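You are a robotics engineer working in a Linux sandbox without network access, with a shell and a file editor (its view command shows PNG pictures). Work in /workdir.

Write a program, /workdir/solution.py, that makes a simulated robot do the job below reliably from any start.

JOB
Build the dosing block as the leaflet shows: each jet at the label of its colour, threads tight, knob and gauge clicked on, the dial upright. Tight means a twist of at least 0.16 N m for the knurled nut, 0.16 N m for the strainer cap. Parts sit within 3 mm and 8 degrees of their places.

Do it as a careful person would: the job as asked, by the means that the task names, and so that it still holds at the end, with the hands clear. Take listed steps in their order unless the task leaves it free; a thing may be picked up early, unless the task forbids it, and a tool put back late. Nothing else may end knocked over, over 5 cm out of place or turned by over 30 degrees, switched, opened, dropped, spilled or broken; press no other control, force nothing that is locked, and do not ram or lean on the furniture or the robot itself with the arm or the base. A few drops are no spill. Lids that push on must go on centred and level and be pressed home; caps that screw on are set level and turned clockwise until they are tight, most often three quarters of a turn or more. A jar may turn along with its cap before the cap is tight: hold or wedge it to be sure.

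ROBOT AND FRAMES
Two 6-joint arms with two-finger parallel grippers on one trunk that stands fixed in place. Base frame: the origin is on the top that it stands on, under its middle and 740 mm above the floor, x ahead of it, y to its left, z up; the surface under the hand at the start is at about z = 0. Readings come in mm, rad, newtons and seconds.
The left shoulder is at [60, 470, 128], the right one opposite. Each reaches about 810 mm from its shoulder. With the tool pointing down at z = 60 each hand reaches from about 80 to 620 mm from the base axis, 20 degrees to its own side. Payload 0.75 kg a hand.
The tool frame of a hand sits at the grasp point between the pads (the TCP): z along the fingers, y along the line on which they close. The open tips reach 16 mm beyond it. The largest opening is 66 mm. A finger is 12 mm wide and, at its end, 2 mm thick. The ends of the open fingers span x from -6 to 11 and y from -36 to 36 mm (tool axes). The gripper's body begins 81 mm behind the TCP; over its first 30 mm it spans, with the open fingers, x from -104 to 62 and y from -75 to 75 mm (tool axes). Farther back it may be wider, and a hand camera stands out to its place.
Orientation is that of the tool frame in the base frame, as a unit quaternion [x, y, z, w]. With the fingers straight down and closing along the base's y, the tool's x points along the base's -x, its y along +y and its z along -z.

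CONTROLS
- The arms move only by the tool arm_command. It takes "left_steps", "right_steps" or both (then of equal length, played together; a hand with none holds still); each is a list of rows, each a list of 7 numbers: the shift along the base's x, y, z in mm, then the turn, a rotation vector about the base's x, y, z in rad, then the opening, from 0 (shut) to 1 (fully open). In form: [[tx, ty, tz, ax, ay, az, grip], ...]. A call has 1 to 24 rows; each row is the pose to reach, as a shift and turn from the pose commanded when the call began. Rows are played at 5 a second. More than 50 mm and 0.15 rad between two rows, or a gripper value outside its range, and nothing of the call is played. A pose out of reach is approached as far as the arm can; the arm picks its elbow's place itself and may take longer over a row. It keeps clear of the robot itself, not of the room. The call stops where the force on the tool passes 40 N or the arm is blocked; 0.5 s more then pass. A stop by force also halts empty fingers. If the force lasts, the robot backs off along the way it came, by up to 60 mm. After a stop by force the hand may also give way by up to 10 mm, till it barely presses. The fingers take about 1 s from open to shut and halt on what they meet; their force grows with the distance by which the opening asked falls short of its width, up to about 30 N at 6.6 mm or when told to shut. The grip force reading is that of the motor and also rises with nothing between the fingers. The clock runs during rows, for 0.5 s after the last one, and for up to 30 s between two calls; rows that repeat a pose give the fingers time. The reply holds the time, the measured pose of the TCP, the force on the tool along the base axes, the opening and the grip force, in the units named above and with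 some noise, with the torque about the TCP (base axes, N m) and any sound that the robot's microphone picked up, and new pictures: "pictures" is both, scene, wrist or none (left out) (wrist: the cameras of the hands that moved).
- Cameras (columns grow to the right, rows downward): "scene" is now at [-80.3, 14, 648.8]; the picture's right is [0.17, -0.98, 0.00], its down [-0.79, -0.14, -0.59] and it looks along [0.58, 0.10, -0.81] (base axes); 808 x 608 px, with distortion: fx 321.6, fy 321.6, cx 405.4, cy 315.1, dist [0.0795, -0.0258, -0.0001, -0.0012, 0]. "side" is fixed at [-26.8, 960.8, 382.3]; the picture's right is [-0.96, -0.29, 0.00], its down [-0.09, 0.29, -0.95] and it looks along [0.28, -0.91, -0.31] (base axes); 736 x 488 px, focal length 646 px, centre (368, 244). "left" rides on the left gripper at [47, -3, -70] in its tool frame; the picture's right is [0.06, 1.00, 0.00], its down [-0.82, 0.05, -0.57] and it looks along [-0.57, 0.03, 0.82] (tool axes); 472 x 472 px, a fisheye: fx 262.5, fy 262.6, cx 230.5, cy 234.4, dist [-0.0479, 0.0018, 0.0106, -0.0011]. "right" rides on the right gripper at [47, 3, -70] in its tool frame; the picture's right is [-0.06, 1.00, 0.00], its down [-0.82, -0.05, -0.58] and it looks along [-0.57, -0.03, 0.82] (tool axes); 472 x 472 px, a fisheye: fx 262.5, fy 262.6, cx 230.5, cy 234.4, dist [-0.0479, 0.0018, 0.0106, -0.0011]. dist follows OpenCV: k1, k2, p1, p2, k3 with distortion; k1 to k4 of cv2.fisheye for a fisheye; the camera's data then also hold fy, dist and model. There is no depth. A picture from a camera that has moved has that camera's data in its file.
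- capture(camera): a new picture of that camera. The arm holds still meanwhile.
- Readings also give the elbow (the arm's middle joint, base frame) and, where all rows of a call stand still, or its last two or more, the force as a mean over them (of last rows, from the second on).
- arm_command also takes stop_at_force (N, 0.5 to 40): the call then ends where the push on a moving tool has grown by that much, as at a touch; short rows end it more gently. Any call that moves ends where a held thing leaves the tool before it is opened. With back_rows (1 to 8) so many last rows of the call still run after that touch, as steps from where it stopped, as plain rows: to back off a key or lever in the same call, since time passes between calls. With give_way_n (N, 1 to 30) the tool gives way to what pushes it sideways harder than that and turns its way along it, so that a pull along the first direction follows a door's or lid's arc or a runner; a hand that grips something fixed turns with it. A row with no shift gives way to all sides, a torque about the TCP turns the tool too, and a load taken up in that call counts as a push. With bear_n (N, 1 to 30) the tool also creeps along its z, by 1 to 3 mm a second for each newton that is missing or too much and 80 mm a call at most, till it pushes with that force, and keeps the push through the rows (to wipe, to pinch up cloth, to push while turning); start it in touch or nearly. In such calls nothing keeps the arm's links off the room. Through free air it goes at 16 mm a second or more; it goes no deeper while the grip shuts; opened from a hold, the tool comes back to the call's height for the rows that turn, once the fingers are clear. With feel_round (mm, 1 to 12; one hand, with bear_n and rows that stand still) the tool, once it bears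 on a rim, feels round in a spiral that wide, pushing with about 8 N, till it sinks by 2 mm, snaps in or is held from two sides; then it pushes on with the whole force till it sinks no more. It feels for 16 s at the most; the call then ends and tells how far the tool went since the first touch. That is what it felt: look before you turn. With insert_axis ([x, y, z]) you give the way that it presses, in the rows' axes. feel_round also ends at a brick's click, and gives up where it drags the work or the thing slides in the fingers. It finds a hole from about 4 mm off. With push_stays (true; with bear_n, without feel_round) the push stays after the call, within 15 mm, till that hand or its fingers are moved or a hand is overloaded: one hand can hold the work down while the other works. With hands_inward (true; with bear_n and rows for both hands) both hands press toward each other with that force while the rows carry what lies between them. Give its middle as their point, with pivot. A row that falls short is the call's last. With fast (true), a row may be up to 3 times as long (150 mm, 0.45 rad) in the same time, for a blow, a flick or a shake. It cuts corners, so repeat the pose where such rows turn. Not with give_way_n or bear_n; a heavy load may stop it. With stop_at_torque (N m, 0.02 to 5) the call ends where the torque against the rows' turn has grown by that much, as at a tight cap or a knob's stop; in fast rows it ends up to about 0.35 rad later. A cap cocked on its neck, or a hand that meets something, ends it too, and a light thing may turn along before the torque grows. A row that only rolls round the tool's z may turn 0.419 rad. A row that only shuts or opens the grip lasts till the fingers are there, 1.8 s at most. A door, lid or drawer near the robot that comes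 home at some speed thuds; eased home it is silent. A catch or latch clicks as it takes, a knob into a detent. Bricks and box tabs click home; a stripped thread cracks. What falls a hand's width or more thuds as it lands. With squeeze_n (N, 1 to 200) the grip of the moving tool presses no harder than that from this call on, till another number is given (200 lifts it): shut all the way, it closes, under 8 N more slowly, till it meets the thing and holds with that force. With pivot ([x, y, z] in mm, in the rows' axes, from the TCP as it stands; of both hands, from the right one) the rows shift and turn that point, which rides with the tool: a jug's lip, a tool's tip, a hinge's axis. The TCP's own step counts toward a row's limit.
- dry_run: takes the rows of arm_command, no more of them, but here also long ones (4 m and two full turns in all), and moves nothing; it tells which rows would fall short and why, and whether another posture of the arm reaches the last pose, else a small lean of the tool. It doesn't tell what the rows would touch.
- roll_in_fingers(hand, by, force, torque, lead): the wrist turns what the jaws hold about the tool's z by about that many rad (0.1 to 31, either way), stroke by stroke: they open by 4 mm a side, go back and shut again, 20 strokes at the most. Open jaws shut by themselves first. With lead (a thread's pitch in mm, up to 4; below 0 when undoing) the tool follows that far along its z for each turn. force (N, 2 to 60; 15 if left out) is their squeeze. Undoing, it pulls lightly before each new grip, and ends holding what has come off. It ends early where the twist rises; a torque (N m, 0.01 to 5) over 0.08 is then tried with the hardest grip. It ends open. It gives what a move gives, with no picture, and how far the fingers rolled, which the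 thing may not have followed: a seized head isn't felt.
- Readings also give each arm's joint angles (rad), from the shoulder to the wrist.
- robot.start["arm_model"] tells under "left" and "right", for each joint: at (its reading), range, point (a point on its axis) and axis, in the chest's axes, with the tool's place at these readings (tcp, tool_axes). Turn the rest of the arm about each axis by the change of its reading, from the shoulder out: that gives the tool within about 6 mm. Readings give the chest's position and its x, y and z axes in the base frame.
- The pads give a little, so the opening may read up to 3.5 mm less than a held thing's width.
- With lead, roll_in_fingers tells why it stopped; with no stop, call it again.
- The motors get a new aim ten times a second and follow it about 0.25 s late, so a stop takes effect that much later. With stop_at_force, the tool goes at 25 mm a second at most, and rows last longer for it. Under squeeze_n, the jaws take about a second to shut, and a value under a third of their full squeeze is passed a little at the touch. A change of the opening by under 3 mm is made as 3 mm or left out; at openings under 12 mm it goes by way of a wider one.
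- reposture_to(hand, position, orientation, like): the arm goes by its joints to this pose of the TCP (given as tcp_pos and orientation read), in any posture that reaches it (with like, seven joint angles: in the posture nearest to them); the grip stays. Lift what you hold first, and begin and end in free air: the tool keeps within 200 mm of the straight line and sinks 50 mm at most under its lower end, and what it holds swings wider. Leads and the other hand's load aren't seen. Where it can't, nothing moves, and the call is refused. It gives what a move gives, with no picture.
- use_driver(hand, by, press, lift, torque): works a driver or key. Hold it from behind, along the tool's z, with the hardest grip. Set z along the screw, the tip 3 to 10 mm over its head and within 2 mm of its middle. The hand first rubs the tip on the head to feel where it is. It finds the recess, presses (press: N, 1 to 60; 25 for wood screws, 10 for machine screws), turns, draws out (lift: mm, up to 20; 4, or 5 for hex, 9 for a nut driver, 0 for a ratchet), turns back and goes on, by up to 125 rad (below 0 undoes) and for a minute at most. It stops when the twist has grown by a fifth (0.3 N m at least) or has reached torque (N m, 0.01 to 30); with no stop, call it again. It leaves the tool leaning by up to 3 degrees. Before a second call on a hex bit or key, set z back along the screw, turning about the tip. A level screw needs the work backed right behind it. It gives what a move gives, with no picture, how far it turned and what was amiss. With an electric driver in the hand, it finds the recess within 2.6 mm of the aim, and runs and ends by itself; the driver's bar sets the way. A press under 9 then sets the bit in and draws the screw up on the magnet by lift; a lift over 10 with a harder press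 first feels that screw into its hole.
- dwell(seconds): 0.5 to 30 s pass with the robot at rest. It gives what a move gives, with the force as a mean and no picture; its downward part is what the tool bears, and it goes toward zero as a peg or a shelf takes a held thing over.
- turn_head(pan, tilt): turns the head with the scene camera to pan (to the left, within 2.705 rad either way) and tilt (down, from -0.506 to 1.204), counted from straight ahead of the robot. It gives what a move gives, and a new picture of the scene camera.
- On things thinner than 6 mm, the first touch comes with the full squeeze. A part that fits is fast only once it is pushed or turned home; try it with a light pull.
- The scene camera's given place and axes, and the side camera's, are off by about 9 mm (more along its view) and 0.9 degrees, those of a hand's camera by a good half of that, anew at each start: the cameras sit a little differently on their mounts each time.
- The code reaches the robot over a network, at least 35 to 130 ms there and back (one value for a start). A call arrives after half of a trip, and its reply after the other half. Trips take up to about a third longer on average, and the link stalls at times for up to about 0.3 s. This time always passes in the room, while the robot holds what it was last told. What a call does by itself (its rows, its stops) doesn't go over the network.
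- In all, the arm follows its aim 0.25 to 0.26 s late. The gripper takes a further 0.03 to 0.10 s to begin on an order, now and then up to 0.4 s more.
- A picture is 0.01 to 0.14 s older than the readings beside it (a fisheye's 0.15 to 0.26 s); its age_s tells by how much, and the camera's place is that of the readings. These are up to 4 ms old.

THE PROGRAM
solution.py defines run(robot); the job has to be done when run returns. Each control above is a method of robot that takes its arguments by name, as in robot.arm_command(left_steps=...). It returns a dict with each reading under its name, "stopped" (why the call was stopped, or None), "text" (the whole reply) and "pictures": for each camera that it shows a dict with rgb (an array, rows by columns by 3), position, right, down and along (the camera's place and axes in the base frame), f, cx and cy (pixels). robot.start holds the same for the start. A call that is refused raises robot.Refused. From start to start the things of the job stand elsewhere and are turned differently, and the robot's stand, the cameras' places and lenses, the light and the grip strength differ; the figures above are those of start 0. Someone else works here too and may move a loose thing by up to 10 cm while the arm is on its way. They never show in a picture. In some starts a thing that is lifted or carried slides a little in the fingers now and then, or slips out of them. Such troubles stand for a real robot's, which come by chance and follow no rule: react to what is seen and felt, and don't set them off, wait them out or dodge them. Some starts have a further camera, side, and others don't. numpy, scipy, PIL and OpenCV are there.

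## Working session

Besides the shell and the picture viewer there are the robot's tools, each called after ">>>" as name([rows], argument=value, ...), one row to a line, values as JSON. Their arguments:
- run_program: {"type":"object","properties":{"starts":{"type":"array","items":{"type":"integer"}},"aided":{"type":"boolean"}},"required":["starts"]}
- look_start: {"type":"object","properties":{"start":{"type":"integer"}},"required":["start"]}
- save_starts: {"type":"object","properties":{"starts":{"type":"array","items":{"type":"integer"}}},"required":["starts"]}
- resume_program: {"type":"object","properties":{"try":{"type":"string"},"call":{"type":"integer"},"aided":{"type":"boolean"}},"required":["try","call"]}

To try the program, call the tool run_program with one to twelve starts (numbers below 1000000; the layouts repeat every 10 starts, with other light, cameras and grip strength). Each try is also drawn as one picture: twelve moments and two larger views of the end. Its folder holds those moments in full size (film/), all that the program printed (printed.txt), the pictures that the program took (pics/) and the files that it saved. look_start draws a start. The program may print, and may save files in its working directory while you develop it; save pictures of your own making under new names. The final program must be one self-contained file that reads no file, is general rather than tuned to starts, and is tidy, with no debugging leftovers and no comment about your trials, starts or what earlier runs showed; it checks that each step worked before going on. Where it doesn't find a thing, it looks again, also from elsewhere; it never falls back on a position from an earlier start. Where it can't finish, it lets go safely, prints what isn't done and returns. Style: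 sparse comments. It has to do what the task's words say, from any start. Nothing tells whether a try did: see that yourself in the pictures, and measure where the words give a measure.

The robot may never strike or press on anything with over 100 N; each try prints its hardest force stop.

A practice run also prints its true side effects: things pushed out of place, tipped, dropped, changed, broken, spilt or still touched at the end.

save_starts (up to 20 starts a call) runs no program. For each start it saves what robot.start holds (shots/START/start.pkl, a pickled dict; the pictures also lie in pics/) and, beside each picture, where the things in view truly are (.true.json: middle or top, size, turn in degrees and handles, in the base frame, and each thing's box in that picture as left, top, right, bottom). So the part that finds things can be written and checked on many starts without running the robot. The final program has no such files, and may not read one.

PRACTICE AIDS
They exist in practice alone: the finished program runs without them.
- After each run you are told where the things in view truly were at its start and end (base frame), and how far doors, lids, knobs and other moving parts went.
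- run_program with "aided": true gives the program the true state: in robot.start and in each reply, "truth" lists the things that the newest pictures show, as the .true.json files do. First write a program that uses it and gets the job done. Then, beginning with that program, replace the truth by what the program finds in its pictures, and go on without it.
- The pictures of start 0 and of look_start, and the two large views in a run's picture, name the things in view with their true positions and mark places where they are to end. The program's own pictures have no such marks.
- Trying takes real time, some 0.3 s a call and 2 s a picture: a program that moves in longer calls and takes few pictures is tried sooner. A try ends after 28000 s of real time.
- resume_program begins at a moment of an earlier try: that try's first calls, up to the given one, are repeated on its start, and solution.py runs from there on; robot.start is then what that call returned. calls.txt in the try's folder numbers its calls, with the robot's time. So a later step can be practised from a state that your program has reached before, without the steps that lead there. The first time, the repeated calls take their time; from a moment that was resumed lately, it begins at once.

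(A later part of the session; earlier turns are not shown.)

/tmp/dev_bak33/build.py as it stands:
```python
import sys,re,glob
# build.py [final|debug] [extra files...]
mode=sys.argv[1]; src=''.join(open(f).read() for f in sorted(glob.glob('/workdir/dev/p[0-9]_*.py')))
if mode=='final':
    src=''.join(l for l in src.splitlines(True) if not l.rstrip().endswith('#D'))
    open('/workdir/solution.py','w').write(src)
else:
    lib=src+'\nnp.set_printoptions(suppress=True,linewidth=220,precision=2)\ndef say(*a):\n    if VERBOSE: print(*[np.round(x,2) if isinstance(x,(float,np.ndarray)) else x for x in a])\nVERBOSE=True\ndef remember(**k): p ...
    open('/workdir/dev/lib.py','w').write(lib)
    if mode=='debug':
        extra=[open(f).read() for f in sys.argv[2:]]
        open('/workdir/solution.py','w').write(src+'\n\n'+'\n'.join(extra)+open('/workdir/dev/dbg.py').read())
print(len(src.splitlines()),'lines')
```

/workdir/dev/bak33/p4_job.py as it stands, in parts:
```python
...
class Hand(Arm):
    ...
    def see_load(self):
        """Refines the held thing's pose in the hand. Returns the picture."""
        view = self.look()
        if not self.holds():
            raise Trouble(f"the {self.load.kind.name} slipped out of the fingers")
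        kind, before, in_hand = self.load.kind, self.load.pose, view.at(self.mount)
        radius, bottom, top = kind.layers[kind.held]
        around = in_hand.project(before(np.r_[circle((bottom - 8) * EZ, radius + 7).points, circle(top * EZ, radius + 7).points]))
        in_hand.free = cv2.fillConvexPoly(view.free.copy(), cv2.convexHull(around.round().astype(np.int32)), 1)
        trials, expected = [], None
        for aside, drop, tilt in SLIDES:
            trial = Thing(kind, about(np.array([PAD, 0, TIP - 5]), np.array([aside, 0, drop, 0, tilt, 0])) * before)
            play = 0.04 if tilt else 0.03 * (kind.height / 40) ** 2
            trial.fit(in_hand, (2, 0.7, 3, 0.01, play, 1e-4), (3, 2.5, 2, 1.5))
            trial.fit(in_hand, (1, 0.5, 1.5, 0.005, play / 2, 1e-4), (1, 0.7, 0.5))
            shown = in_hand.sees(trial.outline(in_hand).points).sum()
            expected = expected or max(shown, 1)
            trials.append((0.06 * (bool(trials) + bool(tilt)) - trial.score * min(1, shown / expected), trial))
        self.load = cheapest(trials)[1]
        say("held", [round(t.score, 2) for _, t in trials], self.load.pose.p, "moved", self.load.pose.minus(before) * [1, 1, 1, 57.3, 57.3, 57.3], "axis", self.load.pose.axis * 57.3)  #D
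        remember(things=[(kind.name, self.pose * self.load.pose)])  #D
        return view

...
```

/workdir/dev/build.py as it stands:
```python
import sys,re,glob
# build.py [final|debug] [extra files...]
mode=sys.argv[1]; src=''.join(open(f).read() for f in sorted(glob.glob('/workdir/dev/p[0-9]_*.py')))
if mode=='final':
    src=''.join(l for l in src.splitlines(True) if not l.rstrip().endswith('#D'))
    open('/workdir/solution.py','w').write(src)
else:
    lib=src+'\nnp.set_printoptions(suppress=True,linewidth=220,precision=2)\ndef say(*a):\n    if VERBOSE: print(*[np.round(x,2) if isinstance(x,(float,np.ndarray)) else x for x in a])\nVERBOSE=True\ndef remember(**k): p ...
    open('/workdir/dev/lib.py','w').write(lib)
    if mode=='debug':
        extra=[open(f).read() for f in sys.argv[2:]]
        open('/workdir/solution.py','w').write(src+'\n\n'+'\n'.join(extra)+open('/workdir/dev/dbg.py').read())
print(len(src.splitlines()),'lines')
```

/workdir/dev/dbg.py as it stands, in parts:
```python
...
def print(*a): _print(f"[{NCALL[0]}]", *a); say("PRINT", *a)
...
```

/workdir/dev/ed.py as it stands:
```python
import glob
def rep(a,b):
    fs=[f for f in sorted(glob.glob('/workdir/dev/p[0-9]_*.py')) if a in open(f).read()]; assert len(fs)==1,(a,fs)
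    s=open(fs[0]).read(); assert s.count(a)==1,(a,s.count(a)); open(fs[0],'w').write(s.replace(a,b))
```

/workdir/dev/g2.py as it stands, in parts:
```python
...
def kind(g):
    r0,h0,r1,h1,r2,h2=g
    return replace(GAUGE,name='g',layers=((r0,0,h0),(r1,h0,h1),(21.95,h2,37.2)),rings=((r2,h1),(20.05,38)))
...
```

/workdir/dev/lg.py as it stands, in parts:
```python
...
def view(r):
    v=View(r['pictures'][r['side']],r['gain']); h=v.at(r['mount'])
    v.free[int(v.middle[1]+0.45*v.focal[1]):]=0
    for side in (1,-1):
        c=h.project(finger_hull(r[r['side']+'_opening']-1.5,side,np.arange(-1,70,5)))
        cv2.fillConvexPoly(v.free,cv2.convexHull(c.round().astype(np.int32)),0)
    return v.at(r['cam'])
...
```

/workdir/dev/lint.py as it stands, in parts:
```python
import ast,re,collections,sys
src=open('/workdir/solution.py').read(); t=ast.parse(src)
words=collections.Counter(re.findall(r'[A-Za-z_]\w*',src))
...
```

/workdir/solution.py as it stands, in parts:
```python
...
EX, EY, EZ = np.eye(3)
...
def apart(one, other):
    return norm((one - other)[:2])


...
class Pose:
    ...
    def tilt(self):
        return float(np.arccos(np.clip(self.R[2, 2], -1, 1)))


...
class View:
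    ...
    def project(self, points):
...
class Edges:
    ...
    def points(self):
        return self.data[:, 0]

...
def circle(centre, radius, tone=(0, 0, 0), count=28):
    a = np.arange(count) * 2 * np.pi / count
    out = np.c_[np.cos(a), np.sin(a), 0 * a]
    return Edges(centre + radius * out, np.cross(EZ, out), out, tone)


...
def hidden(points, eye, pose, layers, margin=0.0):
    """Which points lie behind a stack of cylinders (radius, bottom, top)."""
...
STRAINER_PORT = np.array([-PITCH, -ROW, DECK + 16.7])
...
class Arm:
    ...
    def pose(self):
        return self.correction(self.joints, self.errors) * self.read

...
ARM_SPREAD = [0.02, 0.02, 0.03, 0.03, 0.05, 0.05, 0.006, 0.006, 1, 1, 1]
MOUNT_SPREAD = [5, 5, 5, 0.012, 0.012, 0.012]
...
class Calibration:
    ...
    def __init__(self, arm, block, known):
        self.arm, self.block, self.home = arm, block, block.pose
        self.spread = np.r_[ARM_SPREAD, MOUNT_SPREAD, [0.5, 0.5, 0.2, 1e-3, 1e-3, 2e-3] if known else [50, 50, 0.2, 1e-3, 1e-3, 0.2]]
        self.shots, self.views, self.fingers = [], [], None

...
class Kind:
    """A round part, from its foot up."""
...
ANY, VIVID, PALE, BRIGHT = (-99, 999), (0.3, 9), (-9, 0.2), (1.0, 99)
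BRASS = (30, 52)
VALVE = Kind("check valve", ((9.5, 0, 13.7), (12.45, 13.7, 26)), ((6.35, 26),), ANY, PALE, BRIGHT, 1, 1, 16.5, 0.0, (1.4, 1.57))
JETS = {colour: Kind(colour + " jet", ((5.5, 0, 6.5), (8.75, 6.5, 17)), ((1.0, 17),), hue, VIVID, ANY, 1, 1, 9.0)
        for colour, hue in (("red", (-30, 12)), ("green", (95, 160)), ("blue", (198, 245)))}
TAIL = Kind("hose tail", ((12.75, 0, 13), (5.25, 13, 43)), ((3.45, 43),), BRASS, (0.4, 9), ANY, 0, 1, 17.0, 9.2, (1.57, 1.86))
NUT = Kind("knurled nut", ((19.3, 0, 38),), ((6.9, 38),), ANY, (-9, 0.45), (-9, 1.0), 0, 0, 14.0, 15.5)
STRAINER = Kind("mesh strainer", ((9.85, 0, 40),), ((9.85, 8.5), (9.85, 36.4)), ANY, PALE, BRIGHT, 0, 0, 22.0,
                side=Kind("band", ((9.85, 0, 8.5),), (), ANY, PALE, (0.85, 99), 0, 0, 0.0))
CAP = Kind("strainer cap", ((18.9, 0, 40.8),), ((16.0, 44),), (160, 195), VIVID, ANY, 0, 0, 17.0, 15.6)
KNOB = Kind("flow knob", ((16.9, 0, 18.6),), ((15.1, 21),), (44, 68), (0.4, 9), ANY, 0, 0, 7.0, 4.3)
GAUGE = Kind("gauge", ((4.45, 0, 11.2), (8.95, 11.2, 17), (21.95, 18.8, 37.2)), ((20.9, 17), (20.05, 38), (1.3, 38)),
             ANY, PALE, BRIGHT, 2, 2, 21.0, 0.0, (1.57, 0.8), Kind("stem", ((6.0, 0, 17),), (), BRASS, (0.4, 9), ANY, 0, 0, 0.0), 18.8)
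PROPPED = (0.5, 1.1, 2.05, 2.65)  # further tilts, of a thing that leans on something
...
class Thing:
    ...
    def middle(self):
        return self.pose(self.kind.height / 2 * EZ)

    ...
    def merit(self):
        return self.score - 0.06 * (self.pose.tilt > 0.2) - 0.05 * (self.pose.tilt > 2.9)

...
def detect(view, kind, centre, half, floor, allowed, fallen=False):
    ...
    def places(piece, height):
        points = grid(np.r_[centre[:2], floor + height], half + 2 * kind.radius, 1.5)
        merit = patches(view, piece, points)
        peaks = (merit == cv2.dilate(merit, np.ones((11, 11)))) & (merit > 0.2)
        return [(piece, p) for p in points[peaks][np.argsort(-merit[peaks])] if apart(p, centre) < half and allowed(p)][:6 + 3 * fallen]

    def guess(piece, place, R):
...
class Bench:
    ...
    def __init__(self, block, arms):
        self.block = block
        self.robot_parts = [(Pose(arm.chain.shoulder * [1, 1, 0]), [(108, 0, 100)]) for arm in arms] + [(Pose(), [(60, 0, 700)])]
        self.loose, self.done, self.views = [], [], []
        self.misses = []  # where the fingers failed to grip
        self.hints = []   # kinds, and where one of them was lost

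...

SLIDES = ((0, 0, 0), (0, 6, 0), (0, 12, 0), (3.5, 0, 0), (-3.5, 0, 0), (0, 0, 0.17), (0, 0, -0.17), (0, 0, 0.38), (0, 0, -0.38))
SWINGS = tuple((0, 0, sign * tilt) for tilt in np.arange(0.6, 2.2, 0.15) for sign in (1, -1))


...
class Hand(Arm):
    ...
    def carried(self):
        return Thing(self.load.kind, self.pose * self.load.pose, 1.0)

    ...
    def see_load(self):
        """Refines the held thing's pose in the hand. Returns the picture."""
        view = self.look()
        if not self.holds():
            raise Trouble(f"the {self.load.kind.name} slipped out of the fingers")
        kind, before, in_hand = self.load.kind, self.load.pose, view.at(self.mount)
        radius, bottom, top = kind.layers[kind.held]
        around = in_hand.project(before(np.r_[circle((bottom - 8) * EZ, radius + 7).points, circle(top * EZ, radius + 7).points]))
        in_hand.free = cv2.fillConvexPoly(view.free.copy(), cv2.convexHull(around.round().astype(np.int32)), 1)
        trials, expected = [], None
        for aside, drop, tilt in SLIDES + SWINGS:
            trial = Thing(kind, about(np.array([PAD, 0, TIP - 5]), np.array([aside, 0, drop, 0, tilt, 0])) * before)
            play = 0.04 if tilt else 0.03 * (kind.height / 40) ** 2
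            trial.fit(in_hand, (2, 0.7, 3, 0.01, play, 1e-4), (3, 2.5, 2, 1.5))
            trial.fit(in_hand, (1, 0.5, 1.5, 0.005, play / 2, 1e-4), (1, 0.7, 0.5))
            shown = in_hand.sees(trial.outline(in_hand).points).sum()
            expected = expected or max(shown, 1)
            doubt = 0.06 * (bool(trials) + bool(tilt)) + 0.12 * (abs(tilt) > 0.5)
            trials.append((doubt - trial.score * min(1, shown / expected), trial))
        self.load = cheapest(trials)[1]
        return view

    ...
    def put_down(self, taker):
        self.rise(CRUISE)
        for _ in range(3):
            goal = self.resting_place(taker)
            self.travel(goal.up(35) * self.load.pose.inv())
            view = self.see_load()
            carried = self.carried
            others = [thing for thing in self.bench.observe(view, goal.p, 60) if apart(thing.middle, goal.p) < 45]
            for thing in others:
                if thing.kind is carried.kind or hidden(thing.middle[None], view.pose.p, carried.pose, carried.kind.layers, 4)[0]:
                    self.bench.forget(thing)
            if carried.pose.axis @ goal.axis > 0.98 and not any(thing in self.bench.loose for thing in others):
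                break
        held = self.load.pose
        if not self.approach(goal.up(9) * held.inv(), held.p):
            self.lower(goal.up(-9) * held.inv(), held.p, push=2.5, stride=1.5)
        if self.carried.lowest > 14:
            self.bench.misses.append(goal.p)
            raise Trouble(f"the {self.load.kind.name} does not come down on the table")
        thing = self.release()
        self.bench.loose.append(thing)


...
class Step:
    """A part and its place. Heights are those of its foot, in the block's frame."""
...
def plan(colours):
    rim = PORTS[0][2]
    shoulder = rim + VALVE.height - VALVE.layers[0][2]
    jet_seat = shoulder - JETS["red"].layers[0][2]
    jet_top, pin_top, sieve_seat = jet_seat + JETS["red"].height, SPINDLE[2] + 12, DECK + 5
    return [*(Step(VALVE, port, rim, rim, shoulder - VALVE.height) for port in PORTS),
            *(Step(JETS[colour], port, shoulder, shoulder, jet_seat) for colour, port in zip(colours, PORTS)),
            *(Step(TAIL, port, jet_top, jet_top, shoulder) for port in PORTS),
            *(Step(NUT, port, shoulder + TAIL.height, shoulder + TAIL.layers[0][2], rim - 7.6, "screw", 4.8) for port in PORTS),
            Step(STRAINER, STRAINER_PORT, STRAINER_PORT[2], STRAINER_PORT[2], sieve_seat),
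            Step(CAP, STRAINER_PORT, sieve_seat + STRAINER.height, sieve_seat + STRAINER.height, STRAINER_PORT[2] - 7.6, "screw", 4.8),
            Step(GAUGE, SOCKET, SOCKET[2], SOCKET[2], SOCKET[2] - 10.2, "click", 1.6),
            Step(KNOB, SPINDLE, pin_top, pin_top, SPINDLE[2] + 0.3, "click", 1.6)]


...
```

```bash
cd /workdir/dev; python - <<'E'
from ed import rep
rep("""        self.spread = np.r_[ARM_SPREAD, MOUNT_SPREAD, [0.5, 0.5, 0.2, 1e-3, 1e-3, 2e-3] if known else [50, 50, 0.2, 1e-3, 1e-3, 0.2]]
""","""        block_spread = [0.5, 0.5, 0.2, 1e-3, 1e-3, 2e-3] if known else [50, 50, 0.2, 1e-3, 1e-3, 0.2]
        self.spread = np.r_[ARM_SPREAD, MOUNT_SPREAD, block_spread]
""")
rep("""((6.35, 26),), ANY, PALE, BRIGHT, 1, 1, 16.5, 0.0, (1.4, 1.57))""","""((6.35, 26),), ANY, PALE, BRIGHT, 1, 1, 16.5,
             leans=(1.4, 1.57))""")
rep("""BRASS, (0.4, 9), ANY, 0, 1, 17.0, 9.2, (1.57, 1.86))""","""BRASS, (0.4, 9), ANY, 0, 1, 17.0,
            bore=9.2, leans=(1.57, 1.86))""")
rep("""2, 2, 21.0, 0.0, (1.57, 0.8), Kind("stem", ((6.0, 0, 17),), (), BRASS, (0.4, 9), ANY, 0, 0, 0.0), 18.8)""",
"""2, 2, 21.0, leans=(1.57, 0.8), bevel=18.8,
             side=Kind("stem", ((6.0, 0, 17),), (), BRASS, (0.4, 9), ANY, 0, 0, 0.0))""")
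rep("0, 0, 14.0, 15.5)","0, 0, 14.0, bore=15.5)")
rep("0, 0, 17.0, 15.6)","0, 0, 17.0, bore=15.6)")
rep("0, 0, 7.0, 4.3)","0, 0, 7.0, bore=4.3)")
rep("""        return [(piece, p) for p in points[peaks][np.argsort(-merit[peaks])] if apart(p, centre) < half and allowed(p)][:6 + 3 * fallen]
""","""        ranked = points[peaks][np.argsort(-merit[peaks])]
        return [(piece, p) for p in ranked if apart(p, centre) < half and allowed(p)][:6 + 3 * fallen]
""")
rep("""        self.robot_parts = [(Pose(arm.chain.shoulder * [1, 1, 0]), [(108, 0, 100)]) for arm in arms] + [(Pose(), [(60, 0, 700)])]
""","""        bases = [(Pose(arm.chain.shoulder * [1, 1, 0]), [(108, 0, 100)]) for arm in arms]
        self.robot_parts = [*bases, (Pose(), [(60, 0, 700)])]
""")
rep("""SLIDES = ((0, 0, 0), (0, 6, 0), (0, 12, 0), (3.5, 0, 0), (-3.5, 0, 0), (0, 0, 0.17), (0, 0, -0.17), (0, 0, 0.38), (0, 0, -0.38))
SWINGS = tuple((0, 0, sign * tilt) for tilt in np.arange(0.6, 2.2, 0.15) for sign in (1, -1))
""","""# How a part may have moved in the fingers: aside, down, and by a tilt.
SLIDES = ((0, 0, 0), (0, 6, 0), (0, 12, 0), (3.5, 0, 0), (-3.5, 0, 0),
          *((0, 0, sign * tilt) for tilt in (0.17, 0.38, *np.arange(0.6, 2.2, 0.15)) for sign in (1, -1)))
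""")
rep("in SLIDES + SWINGS:","in SLIDES:")
rep("""        around = in_hand.project(before(np.r_[circle((bottom - 8) * EZ, radius + 7).points, circle(top * EZ, radius + 7).points]))
""","""        around = in_hand.project(before(np.concatenate([circle(z * EZ, radius + 7).points for z in (bottom - 8, top)])))
""")
rep("""                if thing.kind is carried.kind or hidden(thing.middle[None], view.pose.p, carried.pose, carried.kind.layers, 4)[0]:
""","""                behind = hidden(thing.middle[None], view.pose.p, carried.pose, carried.kind.layers, 4)[0]
                if behind or thing.kind is carried.kind:
""")
rep("""    return [*(Step(VALVE, port, rim,""","""    sieve_top, tail_top = sieve_seat + STRAINER.height, shoulder + TAIL.height
    return [*(Step(VALVE, port, rim,""")
rep("Step(NUT, port, shoulder + TAIL.height,","Step(NUT, port, tail_top,")
rep("sieve_seat + STRAINER.height, sieve_seat + STRAINER.height, STRAINER_PORT[2]","sieve_top, sieve_top, STRAINER_PORT[2]")
E
python build.py final; python lint.py; python - <<'E'
import importlib.util,numpy as np,sys
def ld(p,n):
    s=importlib.util.spec_from_file_location(n,p); m=importlib.util.module_from_spec(s); sys.modules[n]=m; s.loader.exec_module(m); return m
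a=ld('/workdir/solution.py','a'); b=ld('/workdir/runs/035_start61/solution.py','b')
print([repr(x)==repr(y) for x,y in zip(a.KINDS,b.KINDS)], repr(a.plan(('green','blue','red')))==repr(b.plan(('green','blue','red'))), np.allclose(a.SLIDES,b.SLIDES+b.SWINGS))
E
rm -rf /workdir/__pycache__; cp ../solution.py /workdir/dev/final_36.py; md5sum ../solution.py
```

```text
1844 lines
once: []
unused in grasp_for {'held'}
unused in inspect {'held'}
unused in work {None}
long lines []
['open']
[True, True, True, True, True, True, True, True, True, True] True True
20c5d03a2bb7da38cbf8f260f460a845  ../solution.py
```

>>> run_program(starts=[170,171,172,173,174,175,176,177,178,179])

```text
start 170: the program ran to its end; ended at 1732 s after 1310 calls; force stops 0; side effects: none; picture: runs/036_start170/film.png
truly, at the start (base frame, mm): dosing block middle [315.0, 106.0, 30.0], turned -166.0 degrees; check valve middle [405.0, 417.0, 17.0], turned -90.0 degrees; green jet middle [330.0, 293.0, 13.0], turned -90.0 degrees; hose tail middle [223.0, 487.0, 22.0], turned 121.0 degrees; check valve middle [405.0, 355.0, 17.0], turned -90.0 degrees; blue jet middle [292.0, 442.0, 13.0], turned 66.0 degrees; hose tail middle [161.0, 328.0, 22.0], turned 124.0 degrees; check valve middle [405.0, 293.0, 17.0], turned -90.0 degrees; red jet middle [318.0, 372.0, 13.0], turned 178.0 degrees; hose tail middle [170.0, 262.0, 22.0], turned 39.0 degrees; mesh strainer middle [330.0, -115.0, 24.0], turned -90.0 degrees; knurled nut middle [405.0, -107.0, 23.0], turned -90.0 degrees; knurled nut middle [405.0, -175.0, 23.0], turned -90.0 degrees; knurled nut middle [405.0, -243.0, 23.0], turned -90.0 degrees; strainer cap middle [337.0, -205.0, 26.0], turned -4.0 degrees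; flow knob middle [227.0, -142.0, 15.0], turned 34.0 degrees
truly, at the end (base frame, mm): dosing block middle [315.0, 106.0, 30.0], turned -166.0 degrees; check valve middle [324.0, 71.0, 59.0], turned -166.0 degrees; green jet middle [396.0, 88.0, 74.0], turned -76.0 degrees; hose tail middle [251.0, 53.0, 94.0], turned 149.0 degrees; check valve middle [396.0, 88.0, 59.0], turned -107.0 degrees; blue jet middle [324.0, 71.0, 74.0], turned 63.0 degrees; hose tail middle [396.0, 88.0, 94.0], turned -162.0 degrees; check valve middle [251.0, 53.0, 59.0], turned -168.0 degrees; red jet middle [251.0, 53.0, 74.0], turned 69.0 degrees; hose tail middle [324.0, 71.0, 94.0], turned 8.0 degrees; mesh strainer middle [380.0, 158.0, 58.0], turned 42.0 degrees; knurled nut middle [397.0, 89.0, 71.0], turned 20.0 degrees; knurled nut middle [251.0, 53.0, 71.0], turned -95.0 degrees; knurled nut middle [324.0, 71.0, 71.0], turned -36.0 degrees; strainer cap middle [379.0, 159.0, 64.0], turned 139.0 degrees; flow knob middle [307.0, 141.0, 49.0], turned -88.0 degrees

start 171: the program ran to its end; ended at 1741 s after 1320 calls; force stops 0; side effects: none; picture: runs/036_start171/film.png
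truly, at the start (base frame, mm): dosing block middle [376.0, 101.0, 30.0], turned -95.0 degrees; check valve middle [405.0, 417.0, 17.0], turned -90.0 degrees; green jet middle [330.0, 293.0, 13.0], turned -90.0 degrees; hose tail middle [237.0, 403.0, 26.0], turned -178.0 degrees; check valve middle [405.0, 355.0, 17.0], turned -90.0 degrees; blue jet middle [305.0, 441.0, 13.0], turned -155.0 degrees; hose tail middle [283.0, 337.0, 26.0], turned 102.0 degrees; check valve middle [405.0, 293.0, 17.0], turned -90.0 degrees; red jet middle [282.0, 381.0, 13.0], turned 159.0 degrees; hose tail middle [225.0, 318.0, 26.0], turned 86.0 degrees; mesh strainer middle [330.0, -115.0, 24.0], turned -90.0 degrees; knurled nut middle [405.0, -107.0, 23.0], turned -90.0 degrees; knurled nut middle [405.0, -175.0, 23.0], turned -90.0 degrees; knurled nut middle [405.0, -243.0, 23.0], turned -90.0 degrees; strainer cap middle [339.0, -180.0, 26.0], turned -19.0 degrees; flow knob middle [185.0, -113.0, 11.0], turned 101.0 degrees
truly, at the end (base frame, mm): dosing block middle [376.0, 101.0, 30.0], turned -95.0 degrees; check valve middle [412.0, 98.0, 59.0], turned -87.0 degrees; green jet middle [418.0, 172.0, 74.0], turned -6.0 degrees; hose tail middle [411.0, 97.0, 94.0], turned -169.0 degrees; check valve middle [419.0, 172.0, 59.0], turned -36.0 degrees; blue jet middle [412.0, 98.0, 74.0], turned -116.0 degrees; hose tail middle [418.0, 172.0, 94.0], turned 171.0 degrees; check valve middle [406.0, 23.0, 59.0], turned -126.0 degrees; red jet middle [406.0, 24.0, 74.0], turned 154.0 degrees; hose tail middle [406.0, 24.0, 94.0], turned 65.0 degrees; mesh strainer middle [347.0, 179.0, 58.0], turned 99.0 degrees; knurled nut middle [412.0, 98.0, 71.0], turned -14.0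 degrees; knurled nut middle [406.0, 23.0, 71.0], turned -72.0 degrees; knurled nut middle [418.0, 173.0, 71.0], turned 0.0 degrees; strainer cap middle [347.0, 179.0, 64.0], turned -91.0 degrees; flow knob middle [340.0, 104.0, 49.0], turned -37.0 degrees

start 172: the program ran to its end; ended at 1969 s after 1378 calls; force stops 0; side effects: none; picture: runs/036_start172/film.png
truly, at the start (base frame, mm): dosing block middle [307.0, 100.0, 30.0], turned -163.0 degrees; check valve middle [405.0, 417.0, 17.0], turned -90.0 degrees; green jet middle [330.0, 293.0, 13.0], turned -90.0 degrees; hose tail middle [300.0, 398.0, 26.0], turned -173.0 degrees; check valve middle [405.0, 355.0, 17.0], turned -90.0 degrees; blue jet middle [276.0, 487.0, 9.0], turned -107.0 degrees; hose tail middle [182.0, 244.0, 22.0], turned -142.0 degrees; check valve middle [405.0, 293.0, 17.0], turned -90.0 degrees; red jet middle [330.0, 355.0, 13.0], turned -90.0 degrees; hose tail middle [167.0, 348.0, 22.0], turned 13.0 degrees; mesh strainer middle [330.0, -115.0, 24.0], turned -90.0 degrees; knurled nut middle [405.0, -107.0, 23.0], turned -90.0 degrees; knurled nut middle [405.0, -175.0, 23.0], turned -90.0 degrees; knurled nut middle [405.0, -243.0, 23.0], turned -90.0 degrees; strainer cap middle [322.0, -202.0, 26.0], turned -104.0 degrees; flow knob middle [259.0, -155.0, 15.0], turned 25.0 degrees
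truly, at the end (base frame, mm): dosing block middle [307.0, 100.0, 30.0], turned -163.0 degrees; check valve middle [389.0, 87.0, 59.0], turned -89.0 degrees; green jet middle [389.0, 87.0, 74.0], turned -59.0 degrees; hose tail middle [246.0, 44.0, 94.0], turned 84.0 degrees; check valve middle [318.0, 65.0, 59.0], turned -148.0 degrees; blue jet middle [318.0, 65.0, 74.0], turned 179.0 degrees; hose tail middle [318.0, 66.0, 94.0], turned -155.0 degrees; check valve middle [246.0, 43.0, 59.0], turned 166.0 degrees; red jet middle [246.0, 44.0, 74.0], turned 163.0 degrees; hose tail middle [390.0, 87.0, 94.0], turned -152.0 degrees; mesh strainer middle [368.0, 156.0, 58.0], turned 76.0 degrees; knurled nut middle [389.0, 87.0, 71.0], turned 26.0 degrees; knurled nut middle [245.0, 43.0, 71.0], turned -126.0 degrees; knurled nut middle [317.0, 65.0, 71.0], turned -20.0 degrees; strainer cap middle [368.0, 156.0, 64.0], turned 41.0 degrees; flow knob middle [296.0, 134.0, 49.0], turned -139.0 degrees

start 173: the program ran to its end; ended at 1668 s after 1269 calls; force stops 0; side effects: none; picture: runs/036_start173/film.png
truly, at the start (base frame, mm): dosing block middle [357.0, 150.0, 30.0], turned -85.0 degrees; check valve middle [405.0, 467.0, 17.0], turned -90.0 degrees; green jet middle [330.0, 343.0, 13.0], turned -90.0 degrees; hose tail middle [278.0, 457.0, 26.0], turned 103.0 degrees; check valve middle [405.0, 405.0, 17.0], turned -90.0 degrees; blue jet middle [330.0, 467.0, 13.0], turned -90.0 degrees; hose tail middle [176.0, 299.0, 22.0], turned 102.0 degrees; check valve middle [405.0, 343.0, 17.0], turned -90.0 degrees; red jet middle [327.0, 426.0, 13.0], turned -134.0 degrees; hose tail middle [287.0, 356.0, 26.0], turned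 25.0 degrees; mesh strainer middle [330.0, -65.0, 24.0], turned -90.0 degrees; knurled nut middle [405.0, -57.0, 23.0], turned -90.0 degrees; knurled nut middle [405.0, -125.0, 23.0], turned -90.0 degrees; knurled nut middle [405.0, -193.0, 23.0], turned -90.0 degrees; strainer cap middle [345.0, -254.0, 22.0], turned 130.0 degrees; flow knob middle [173.0, -22.0, 11.0], turned 9.0 degrees
truly, at the end (base frame, mm): dosing block middle [357.0, 150.0, 30.0], turned -85.0 degrees; check valve middle [393.0, 153.0, 59.0], turned -85.0 degrees; green jet middle [386.0, 228.0, 74.0], turned 5.0 degrees; hose tail middle [400.0, 79.0, 94.0], turned 47.0 degrees; check valve middle [400.0, 79.0, 59.0], turned -132.0 degrees; blue jet middle [393.0, 154.0, 74.0], turned -71.0 degrees; hose tail middle [386.0, 227.0, 94.0], turned -133.0 degrees; check valve middle [386.0, 228.0, 59.0], turned -10.0 degrees; red jet middle [400.0, 79.0, 74.0], turned 167.0 degrees; hose tail middle [393.0, 154.0, 94.0], turned 60.0 degrees; mesh strainer middle [315.0, 221.0, 58.0], turned 95.0 degrees; knurled nut middle [393.0, 154.0, 71.0], turned -16.0 degrees; knurled nut middle [386.0, 228.0, 71.0], turned 13.0 degrees; knurled nut middle [400.0, 79.0, 71.0], turned -17.0 degrees; strainer cap middle [315.0, 222.0, 64.0], turned 86.0 degrees; flow knob middle [322.0, 147.0, 49.0], turned -91.0 degrees

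start 174: the program ran to its end; ended at 1804 s after 1292 calls; force stops 0; side effects: none; picture: runs/036_start174/film.png
truly, at the start (base frame, mm): dosing block middle [281.0, 112.0, 30.0], turned -3.0 degrees; check valve middle [405.0, 417.0, 17.0], turned -90.0 degrees; green jet middle [330.0, 293.0, 13.0], turned -90.0 degrees; hose tail middle [240.0, 398.0, 26.0], turned -37.0 degrees; check valve middle [405.0, 355.0, 17.0], turned -90.0 degrees; blue jet middle [316.0, 421.0, 13.0], turned -38.0 degrees; hose tail middle [171.0, 253.0, 22.0], turned 124.0 degrees; check valve middle [405.0, 293.0, 17.0], turned -90.0 degrees; red jet middle [299.0, 330.0, 13.0], turned -50.0 degrees; hose tail middle [180.0, 347.0, 22.0], turned 78.0 degrees; mesh strainer middle [330.0, -115.0, 24.0], turned -90.0 degrees; knurled nut middle [405.0, -107.0, 23.0], turned -90.0 degrees; knurled nut middle [405.0, -175.0, 23.0], turned -90.0 degrees; knurled nut middle [405.0, -243.0, 23.0], turned -90.0 degrees; strainer cap middle [345.0, -226.0, 26.0], turned -172.0 degrees; flow knob middle [233.0, -164.0, 15.0], turned -93.0 degrees
truly, at the end (base frame, mm): dosing block middle [280.0, 114.0, 30.0], turned -2.0 degrees; check valve middle [282.0, 150.0, 59.0], turned -2.0 degrees; green jet middle [207.0, 152.0, 74.0], turned 104.0 degrees; hose tail middle [356.0, 146.0, 94.0], turned 6.0 degrees; check valve middle [356.0, 147.0, 59.0], turned -47.0 degrees; blue jet middle [282.0, 150.0, 74.0], turned 50.0 degrees; hose tail middle [207.0, 152.0, 94.0], turned -12.0 degrees; check valve middle [207.0, 153.0, 59.0], turned 103.0 degrees; red jet middle [356.0, 147.0, 74.0], turned 9.0 degrees; hose tail middle [282.0, 149.0, 94.0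], turned -119.0 degrees; mesh strainer middle [204.0, 81.0, 58.0], turned -152.0 degrees; knurled nut middle [282.0, 150.0, 71.0], turned -12.0 degrees; knurled nut middle [356.0, 147.0, 71.0], turned -29.0 degrees; knurled nut middle [207.0, 153.0, 71.0], turned -129.0 degrees; strainer cap middle [204.0, 81.0, 64.0], turned 111.0 degrees; flow knob middle [279.0, 78.0, 49.0], turned 175.0 degrees

start 175: the program ran to its end; ended at 2162 s after 1519 calls; force stops 0; side effects: none; picture: runs/036_start175/film.png
truly, at the start (base frame, mm): dosing block middle [331.0, 98.0, 30.0], turned -173.0 degrees; check valve middle [404.0, 466.0, 17.0], turned -90.0 degrees; green jet middle [328.0, 343.0, 13.0], turned -90.0 degrees; hose tail middle [254.0, 482.0, 26.0], turned 21.0 degrees; check valve middle [404.0, 404.0, 17.0], turned -91.0 degrees; blue jet middle [330.0, 486.0, 13.0], turned -172.0 degrees; hose tail middle [165.0, 349.0, 22.0], turned 52.0 degrees; check valve middle [403.0, 342.0, 17.0], turned -91.0 degrees; red jet middle [292.0, 398.0, 13.0], turned 37.0 degrees; hose tail middle [248.0, 400.0, 26.0], turned -24.0 degrees; mesh strainer middle [330.0, -65.0, 24.0], turned -90.0 degrees; knurled nut middle [405.0, -57.0, 23.0], turned -90.0 degrees; knurled nut middle [405.0, -125.0, 23.0], turned -90.0 degrees; knurled nut middle [405.0, -193.0, 23.0], turned -90.0 degrees; strainer cap middle [289.0, -262.0, 22.0], turned 105.0 degrees; flow knob middle [175.0, -97.0, 11.0], turned 57.0 degrees
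truly, at the end (base frame, mm): dosing block middle [331.0, 98.0, 30.0], turned -173.0 degrees; check valve middle [335.0, 63.0, 59.0], turned -169.0 degrees; green jet middle [409.0, 71.0, 74.0], turned -98.0 degrees; hose tail middle [335.0, 63.0, 94.0], turned -77.0 degrees; check valve middle [410.0, 71.0, 59.0], turned -113.0 degrees; blue jet middle [335.0, 63.0, 74.0], turned -91.0 degrees; hose tail middle [409.0, 71.0, 94.0], turned -98.0 degrees; check valve middle [261.0, 53.0, 59.0], turned 153.0 degrees; red jet middle [261.0, 54.0, 74.0], turned -76.0 degrees; hose tail middle [261.0, 53.0, 94.0], turned -122.0 degrees; mesh strainer middle [401.0, 143.0, 58.0], turned -119.0 degrees; knurled nut middle [261.0, 53.0, 71.0], turned -116.0 degrees; knurled nut middle [335.0, 63.0, 71.0], turned -45.0 degrees; knurled nut middle [410.0, 72.0, 71.0], turned 8.0 degrees; strainer cap middle [401.0, 143.0, 64.0], turned -149.0 degrees; flow knob middle [326.0, 134.0, 49.0], turned -87.0 degrees
attempt 1: the mesh strainer does not come down on the table

start 176: the program ran to its end; ended at 1721 s after 1311 calls; force stops 0; side effects: none; picture: runs/036_start176/film.png
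truly, at the start (base frame, mm): dosing block middle [273.0, 91.0, 30.0], turned 177.0 degrees; check valve middle [405.0, 417.0, 17.0], turned -90.0 degrees; green jet middle [330.0, 293.0, 13.0], turned -90.0 degrees; hose tail middle [271.0, 383.0, 26.0], turned -166.0 degrees; check valve middle [405.0, 355.0, 17.0], turned -90.0 degrees; blue jet middle [277.0, 481.0, 9.0], turned 145.0 degrees; hose tail middle [180.0, 309.0, 22.0], turned -112.0 degrees; check valve middle [405.0, 293.0, 17.0], turned -90.0 degrees; red jet middle [310.0, 356.0, 13.0], turned 167.0 degrees; hose tail middle [232.0, 292.0, 26.0], turned -143.0 degrees; mesh strainer middle [330.0, -115.0, 24.0], turned -90.0 degrees; knurled nut middle [405.0, -107.0, 23.0], turned -90.0 degrees; knurled nut middle [405.0, -175.0, 23.0], turned -90.0 degrees; knurled nut middle [405.0, -243.0, 23.0], turned -90.0 degrees; strainer cap middle [330.0, -225.0, 26.0], turned -90.0 degrees; flow knob middle [163.0, -161.0, 11.0], turned 164.0 degrees
truly, at the end (base frame, mm): dosing block middle [273.0, 91.0, 30.0], turned 177.0 degrees; check valve middle [196.0, 59.0, 59.0], turned 133.0 degrees; green jet middle [345.0, 51.0, 74.0], turned -111.0 degrees; hose tail middle [272.0, 55.0, 94.0], turned 117.0 degrees; check valve middle [271.0, 55.0, 59.0], turned -167.0 degrees; blue jet middle [272.0, 55.0, 74.0], turned 68.0 degrees; hose tail middle [345.0, 51.0, 94.0], turned -100.0 degrees; check valve middle [345.0, 51.0, 59.0], turned -111.0 degrees; red jet middle [197.0, 59.0, 74.0], turned 44.0 degrees; hose tail middle [197.0, 58.0, 94.0], turned 110.0 degrees; mesh strainer middle [350.0, 122.0, 58.0], turned -32.0 degrees; knurled nut middle [271.0, 55.0, 71.0], turned -42.0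 degrees; knurled nut middle [196.0, 59.0, 71.0], turned -114.0 degrees; knurled nut middle [346.0, 51.0, 71.0], turned -8.0 degrees; strainer cap middle [350.0, 123.0, 64.0], turned 39.0 degrees; flow knob middle [275.0, 127.0, 49.0], turned -5.0 degrees

start 177: the program ran to its end; ended at 1940 s after 1401 calls; force stops 0; side effects: none; picture: runs/036_start177/film.png
truly, at the start (base frame, mm): dosing block middle [335.0, 78.0, 30.0], turned -86.0 degrees; check valve middle [405.0, 417.0, 17.0], turned -90.0 degrees; green jet middle [330.0, 293.0, 13.0], turned -90.0 degrees; hose tail middle [322.0, 489.0, 22.0], turned 171.0 degrees; check valve middle [405.0, 355.0, 17.0], turned -90.0 degrees; blue jet middle [285.0, 484.0, 9.0], turned -1.0 degrees; hose tail middle [189.0, 317.0, 22.0], turned 14.0 degrees; check valve middle [405.0, 293.0, 17.0], turned -90.0 degrees; red jet middle [304.0, 353.0, 13.0], turned 73.0 degrees; hose tail middle [255.0, 293.0, 26.0], turned -90.0 degrees; mesh strainer middle [330.0, -115.0, 24.0], turned -90.0 degrees; knurled nut middle [405.0, -107.0, 23.0], turned -90.0 degrees; knurled nut middle [405.0, -175.0, 23.0], turned -90.0 degrees; knurled nut middle [405.0, -243.0, 23.0], turned -90.0 degrees; strainer cap middle [348.0, -169.0, 26.0], turned -170.0 degrees; flow knob middle [160.0, -157.0, 11.0], turned -144.0 degrees
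truly, at the end (base frame, mm): dosing block middle [335.0, 78.0, 30.0], turned -86.0 degrees; check valve middle [371.0, 81.0, 59.0], turned -74.0 degrees; green jet middle [366.0, 155.0, 74.0], turned -12.0 degrees; hose tail middle [371.0, 80.0, 94.0], turned 159.0 degrees; check valve middle [377.0, 6.0, 59.0], turned -132.0 degrees; blue jet middle [371.0, 80.0, 74.0], turned -118.0 degrees; hose tail middle [366.0, 155.0, 94.0], turned 138.0 degrees; check valve middle [366.0, 155.0, 59.0], turned 3.0 degrees; red jet middle [377.0, 5.0, 74.0], turned 46.0 degrees; hose tail middle [377.0, 5.0, 94.0], turned -102.0 degrees; mesh strainer middle [294.0, 150.0, 58.0], turned -177.0 degrees; knurled nut middle [371.0, 81.0, 71.0], turned 0.0 degrees; knurled nut middle [377.0, 6.0, 71.0], turned 0.0 degrees; knurled nut middle [366.0, 155.0, 71.0], turned 43.0 degrees; strainer cap middle [294.0, 150.0, 64.0], turned 98.0 degrees; flow knob middle [300.0, 75.0, 49.0], turned 115.0 degrees

start 178: the program ran to its end; ended at 1810 s after 1326 calls; force stops 0; side effects: none; picture: runs/036_start178/film.png
truly, at the start (base frame, mm): dosing block middle [346.0, 94.0, 30.0], turned -94.0 degrees; check valve middle [405.0, 417.0, 17.0], turned -90.0 degrees; green jet middle [330.0, 293.0, 13.0], turned -90.0 degrees; hose tail middle [226.0, 473.0, 22.0], turned 104.0 degrees; check valve middle [405.0, 355.0, 17.0], turned -90.0 degrees; blue jet middle [281.0, 494.0, 9.0], turned 56.0 degrees; hose tail middle [165.0, 293.0, 22.0], turned -27.0 degrees; check valve middle [405.0, 293.0, 17.0], turned -90.0 degrees; red jet middle [277.0, 402.0, 13.0], turned -84.0 degrees; hose tail middle [191.0, 343.0, 22.0], turned 73.0 degrees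; mesh strainer middle [330.0, -115.0, 24.0], turned -90.0 degrees; knurled nut middle [405.0, -107.0, 23.0], turned -90.0 degrees; knurled nut middle [405.0, -175.0, 23.0], turned -90.0 degrees; knurled nut middle [405.0, -243.0, 23.0], turned -90.0 degrees; strainer cap middle [93.0, -224.0, 22.0], turned 78.0 degrees; flow knob middle [179.0, -109.0, 11.0], turned 154.0 degrees
truly, at the end (base frame, mm): dosing block middle [345.0, 95.0, 30.0], turned -94.0 degrees; check valve middle [377.0, 17.0, 59.0], turned -139.0 degrees; green jet middle [387.0, 166.0, 74.0], turned -5.0 degrees; hose tail middle [382.0, 92.0, 94.0], turned 145.0 degrees; check valve middle [381.0, 92.0, 59.0], turned -79.0 degrees; blue jet middle [381.0, 92.0, 74.0], turned 38.0 degrees; hose tail middle [387.0, 166.0, 94.0], turned 73.0 degrees; check valve middle [387.0, 167.0, 59.0], turned -19.0 degrees; red jet middle [376.0, 17.0, 74.0], turned -132.0 degrees; hose tail middle [376.0, 18.0, 94.0], turned 54.0 degrees; mesh strainer middle [315.0, 172.0, 58.0], turned 100.0 degrees; knurled nut middle [381.0, 92.0, 71.0], turned -27.0 degrees; knurled nut middle [376.0, 17.0, 71.0], turned -72.0 degrees; knurled nut middle [386.0, 167.0, 71.0], turned 45.0 degrees; strainer cap middle [315.0, 172.0, 64.0], turned -56.0 degrees; flow knob middle [310.0, 97.0, 49.0], turned 105.0 degrees

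start 179: the program ran to its end; ended at 1688 s after 1275 calls; force stops 0; side effects: none; picture: runs/036_start179/film.png
truly, at the start (base frame, mm): dosing block middle [301.0, 109.0, 30.0], turned 6.0 degrees; check valve middle [405.0, 417.0, 17.0], turned -90.0 degrees; green jet middle [330.0, 293.0, 13.0], turned -90.0 degrees; hose tail middle [190.0, 461.0, 22.0], turned -71.0 degrees; check valve middle [405.0, 355.0, 17.0], turned -90.0 degrees; blue jet middle [319.0, 450.0, 13.0], turned 54.0 degrees; hose tail middle [173.0, 352.0, 22.0], turned -101.0 degrees; check valve middle [405.0, 293.0, 17.0], turned -90.0 degrees; red jet middle [330.0, 355.0, 13.0], turned -90.0 degrees; hose tail middle [162.0, 304.0, 22.0], turned 169.0 degrees; mesh strainer middle [330.0, -115.0, 24.0], turned -90.0 degrees; knurled nut middle [405.0, -107.0, 23.0], turned -90.0 degrees; knurled nut middle [405.0, -175.0, 23.0], turned -90.0 degrees; knurled nut middle [405.0, -243.0, 23.0], turned -90.0 degrees; strainer cap middle [110.0, -205.0, 22.0], turned 110.0 degrees; flow knob middle [151.0, -101.0, 11.0], turned 87.0 degrees
truly, at the end (base frame, mm): dosing block middle [301.0, 109.0, 30.0], turned 6.0 degrees; check valve middle [223.0, 136.0, 59.0], turned 81.0 degrees; green jet middle [223.0, 136.0, 74.0], turned 109.0 degrees; hose tail middle [298.0, 144.0, 94.0], turned 11.0 degrees; check valve middle [297.0, 144.0, 59.0], turned -8.0 degrees; blue jet middle [298.0, 144.0, 74.0], turned 136.0 degrees; hose tail middle [224.0, 136.0, 94.0], turned -34.0 degrees; check valve middle [372.0, 152.0, 59.0], turned -34.0 degrees; red jet middle [372.0, 152.0, 74.0], turned -35.0 degrees; hose tail middle [371.0, 152.0, 94.0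], turned -109.0 degrees; mesh strainer middle [231.0, 64.0, 58.0], turned -128.0 degrees; knurled nut middle [372.0, 153.0, 71.0], turned -17.0 degrees; knurled nut middle [297.0, 144.0, 71.0], turned 132.0 degrees; knurled nut middle [223.0, 136.0, 71.0], turned 168.0 degrees; strainer cap middle [231.0, 65.0, 64.0], turned 34.0 degrees; flow knob middle [305.0, 73.0, 49.0], turned 73.0 degrees
```

```bash
cd /workdir/dev; md5sum ../solution.py final_36.py; cat ends.py | head -40; ls ../runs | tail -15; ls ../runs/036_start175 | head; ls ../runs/036_start175/pics | wc -l
```

```text
20c5d03a2bb7da38cbf8f260f460a845  ../solution.py
20c5d03a2bb7da38cbf8f260f460a845  final_36.py
"""Rectified top view of the finished block from each try's last hand picture."""
import sys, glob, json, re, os
import numpy as np, cv2
from lib import *
run = int(sys.argv[1]); tiles = []
for d in sorted(glob.glob(f'/workdir/runs/{run:03d}_start*'), key=lambda s: int(s.split('start')[1])):
    fs = sorted(glob.glob(d + '/pics/*_left.png') + glob.glob(d + '/pics/*_right.png'), key=lambda s: int(os.path.basename(s).split('_')[0]))
    im = cv2.imread(fs[-1])[20:330, 60:410]
    im = cv2.resize(im, None, fx=1.1, fy=1.1, interpolation=cv2.INTER_CUBIC)
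    cv2.putText(im, d.split('start')[1], (5, 25), 0, 0.8, (0, 255, 255), 2)
    tiles.append(im)
while len(tiles) % 4: tiles.append(np.zeros_like(tiles[0]))
cv2.imwrite('/tmp/a.png', np.vstack([np.hstack(tiles[i:i + 4]) for i in range(0, len(tiles), 4)]))
035_start64
035_start65
035_start66
035_start67
035_start68
036_start170
036_start171
036_start172
036_start173
036_start174
036_start175
036_start176
036_start177
036_start178
036_start179
calls.txt
film
film.png
pics
printed.txt
solution.py
252
```

```bash
cd /workdir/dev; python ends.py 36; cat ../runs/036_start175/printed.txt; ls ../runs/036_start175/film
```

```text
attempt 1: the mesh strainer does not come down on the table
00_0s.png
01_53s.png
02_104s.png
03_208s.png
04_319s.png
05_504s.png
06_692s.png
07_856s.png
08_1055s.png
09_1442s.png
10_1774s.png
11_2162s.png
```

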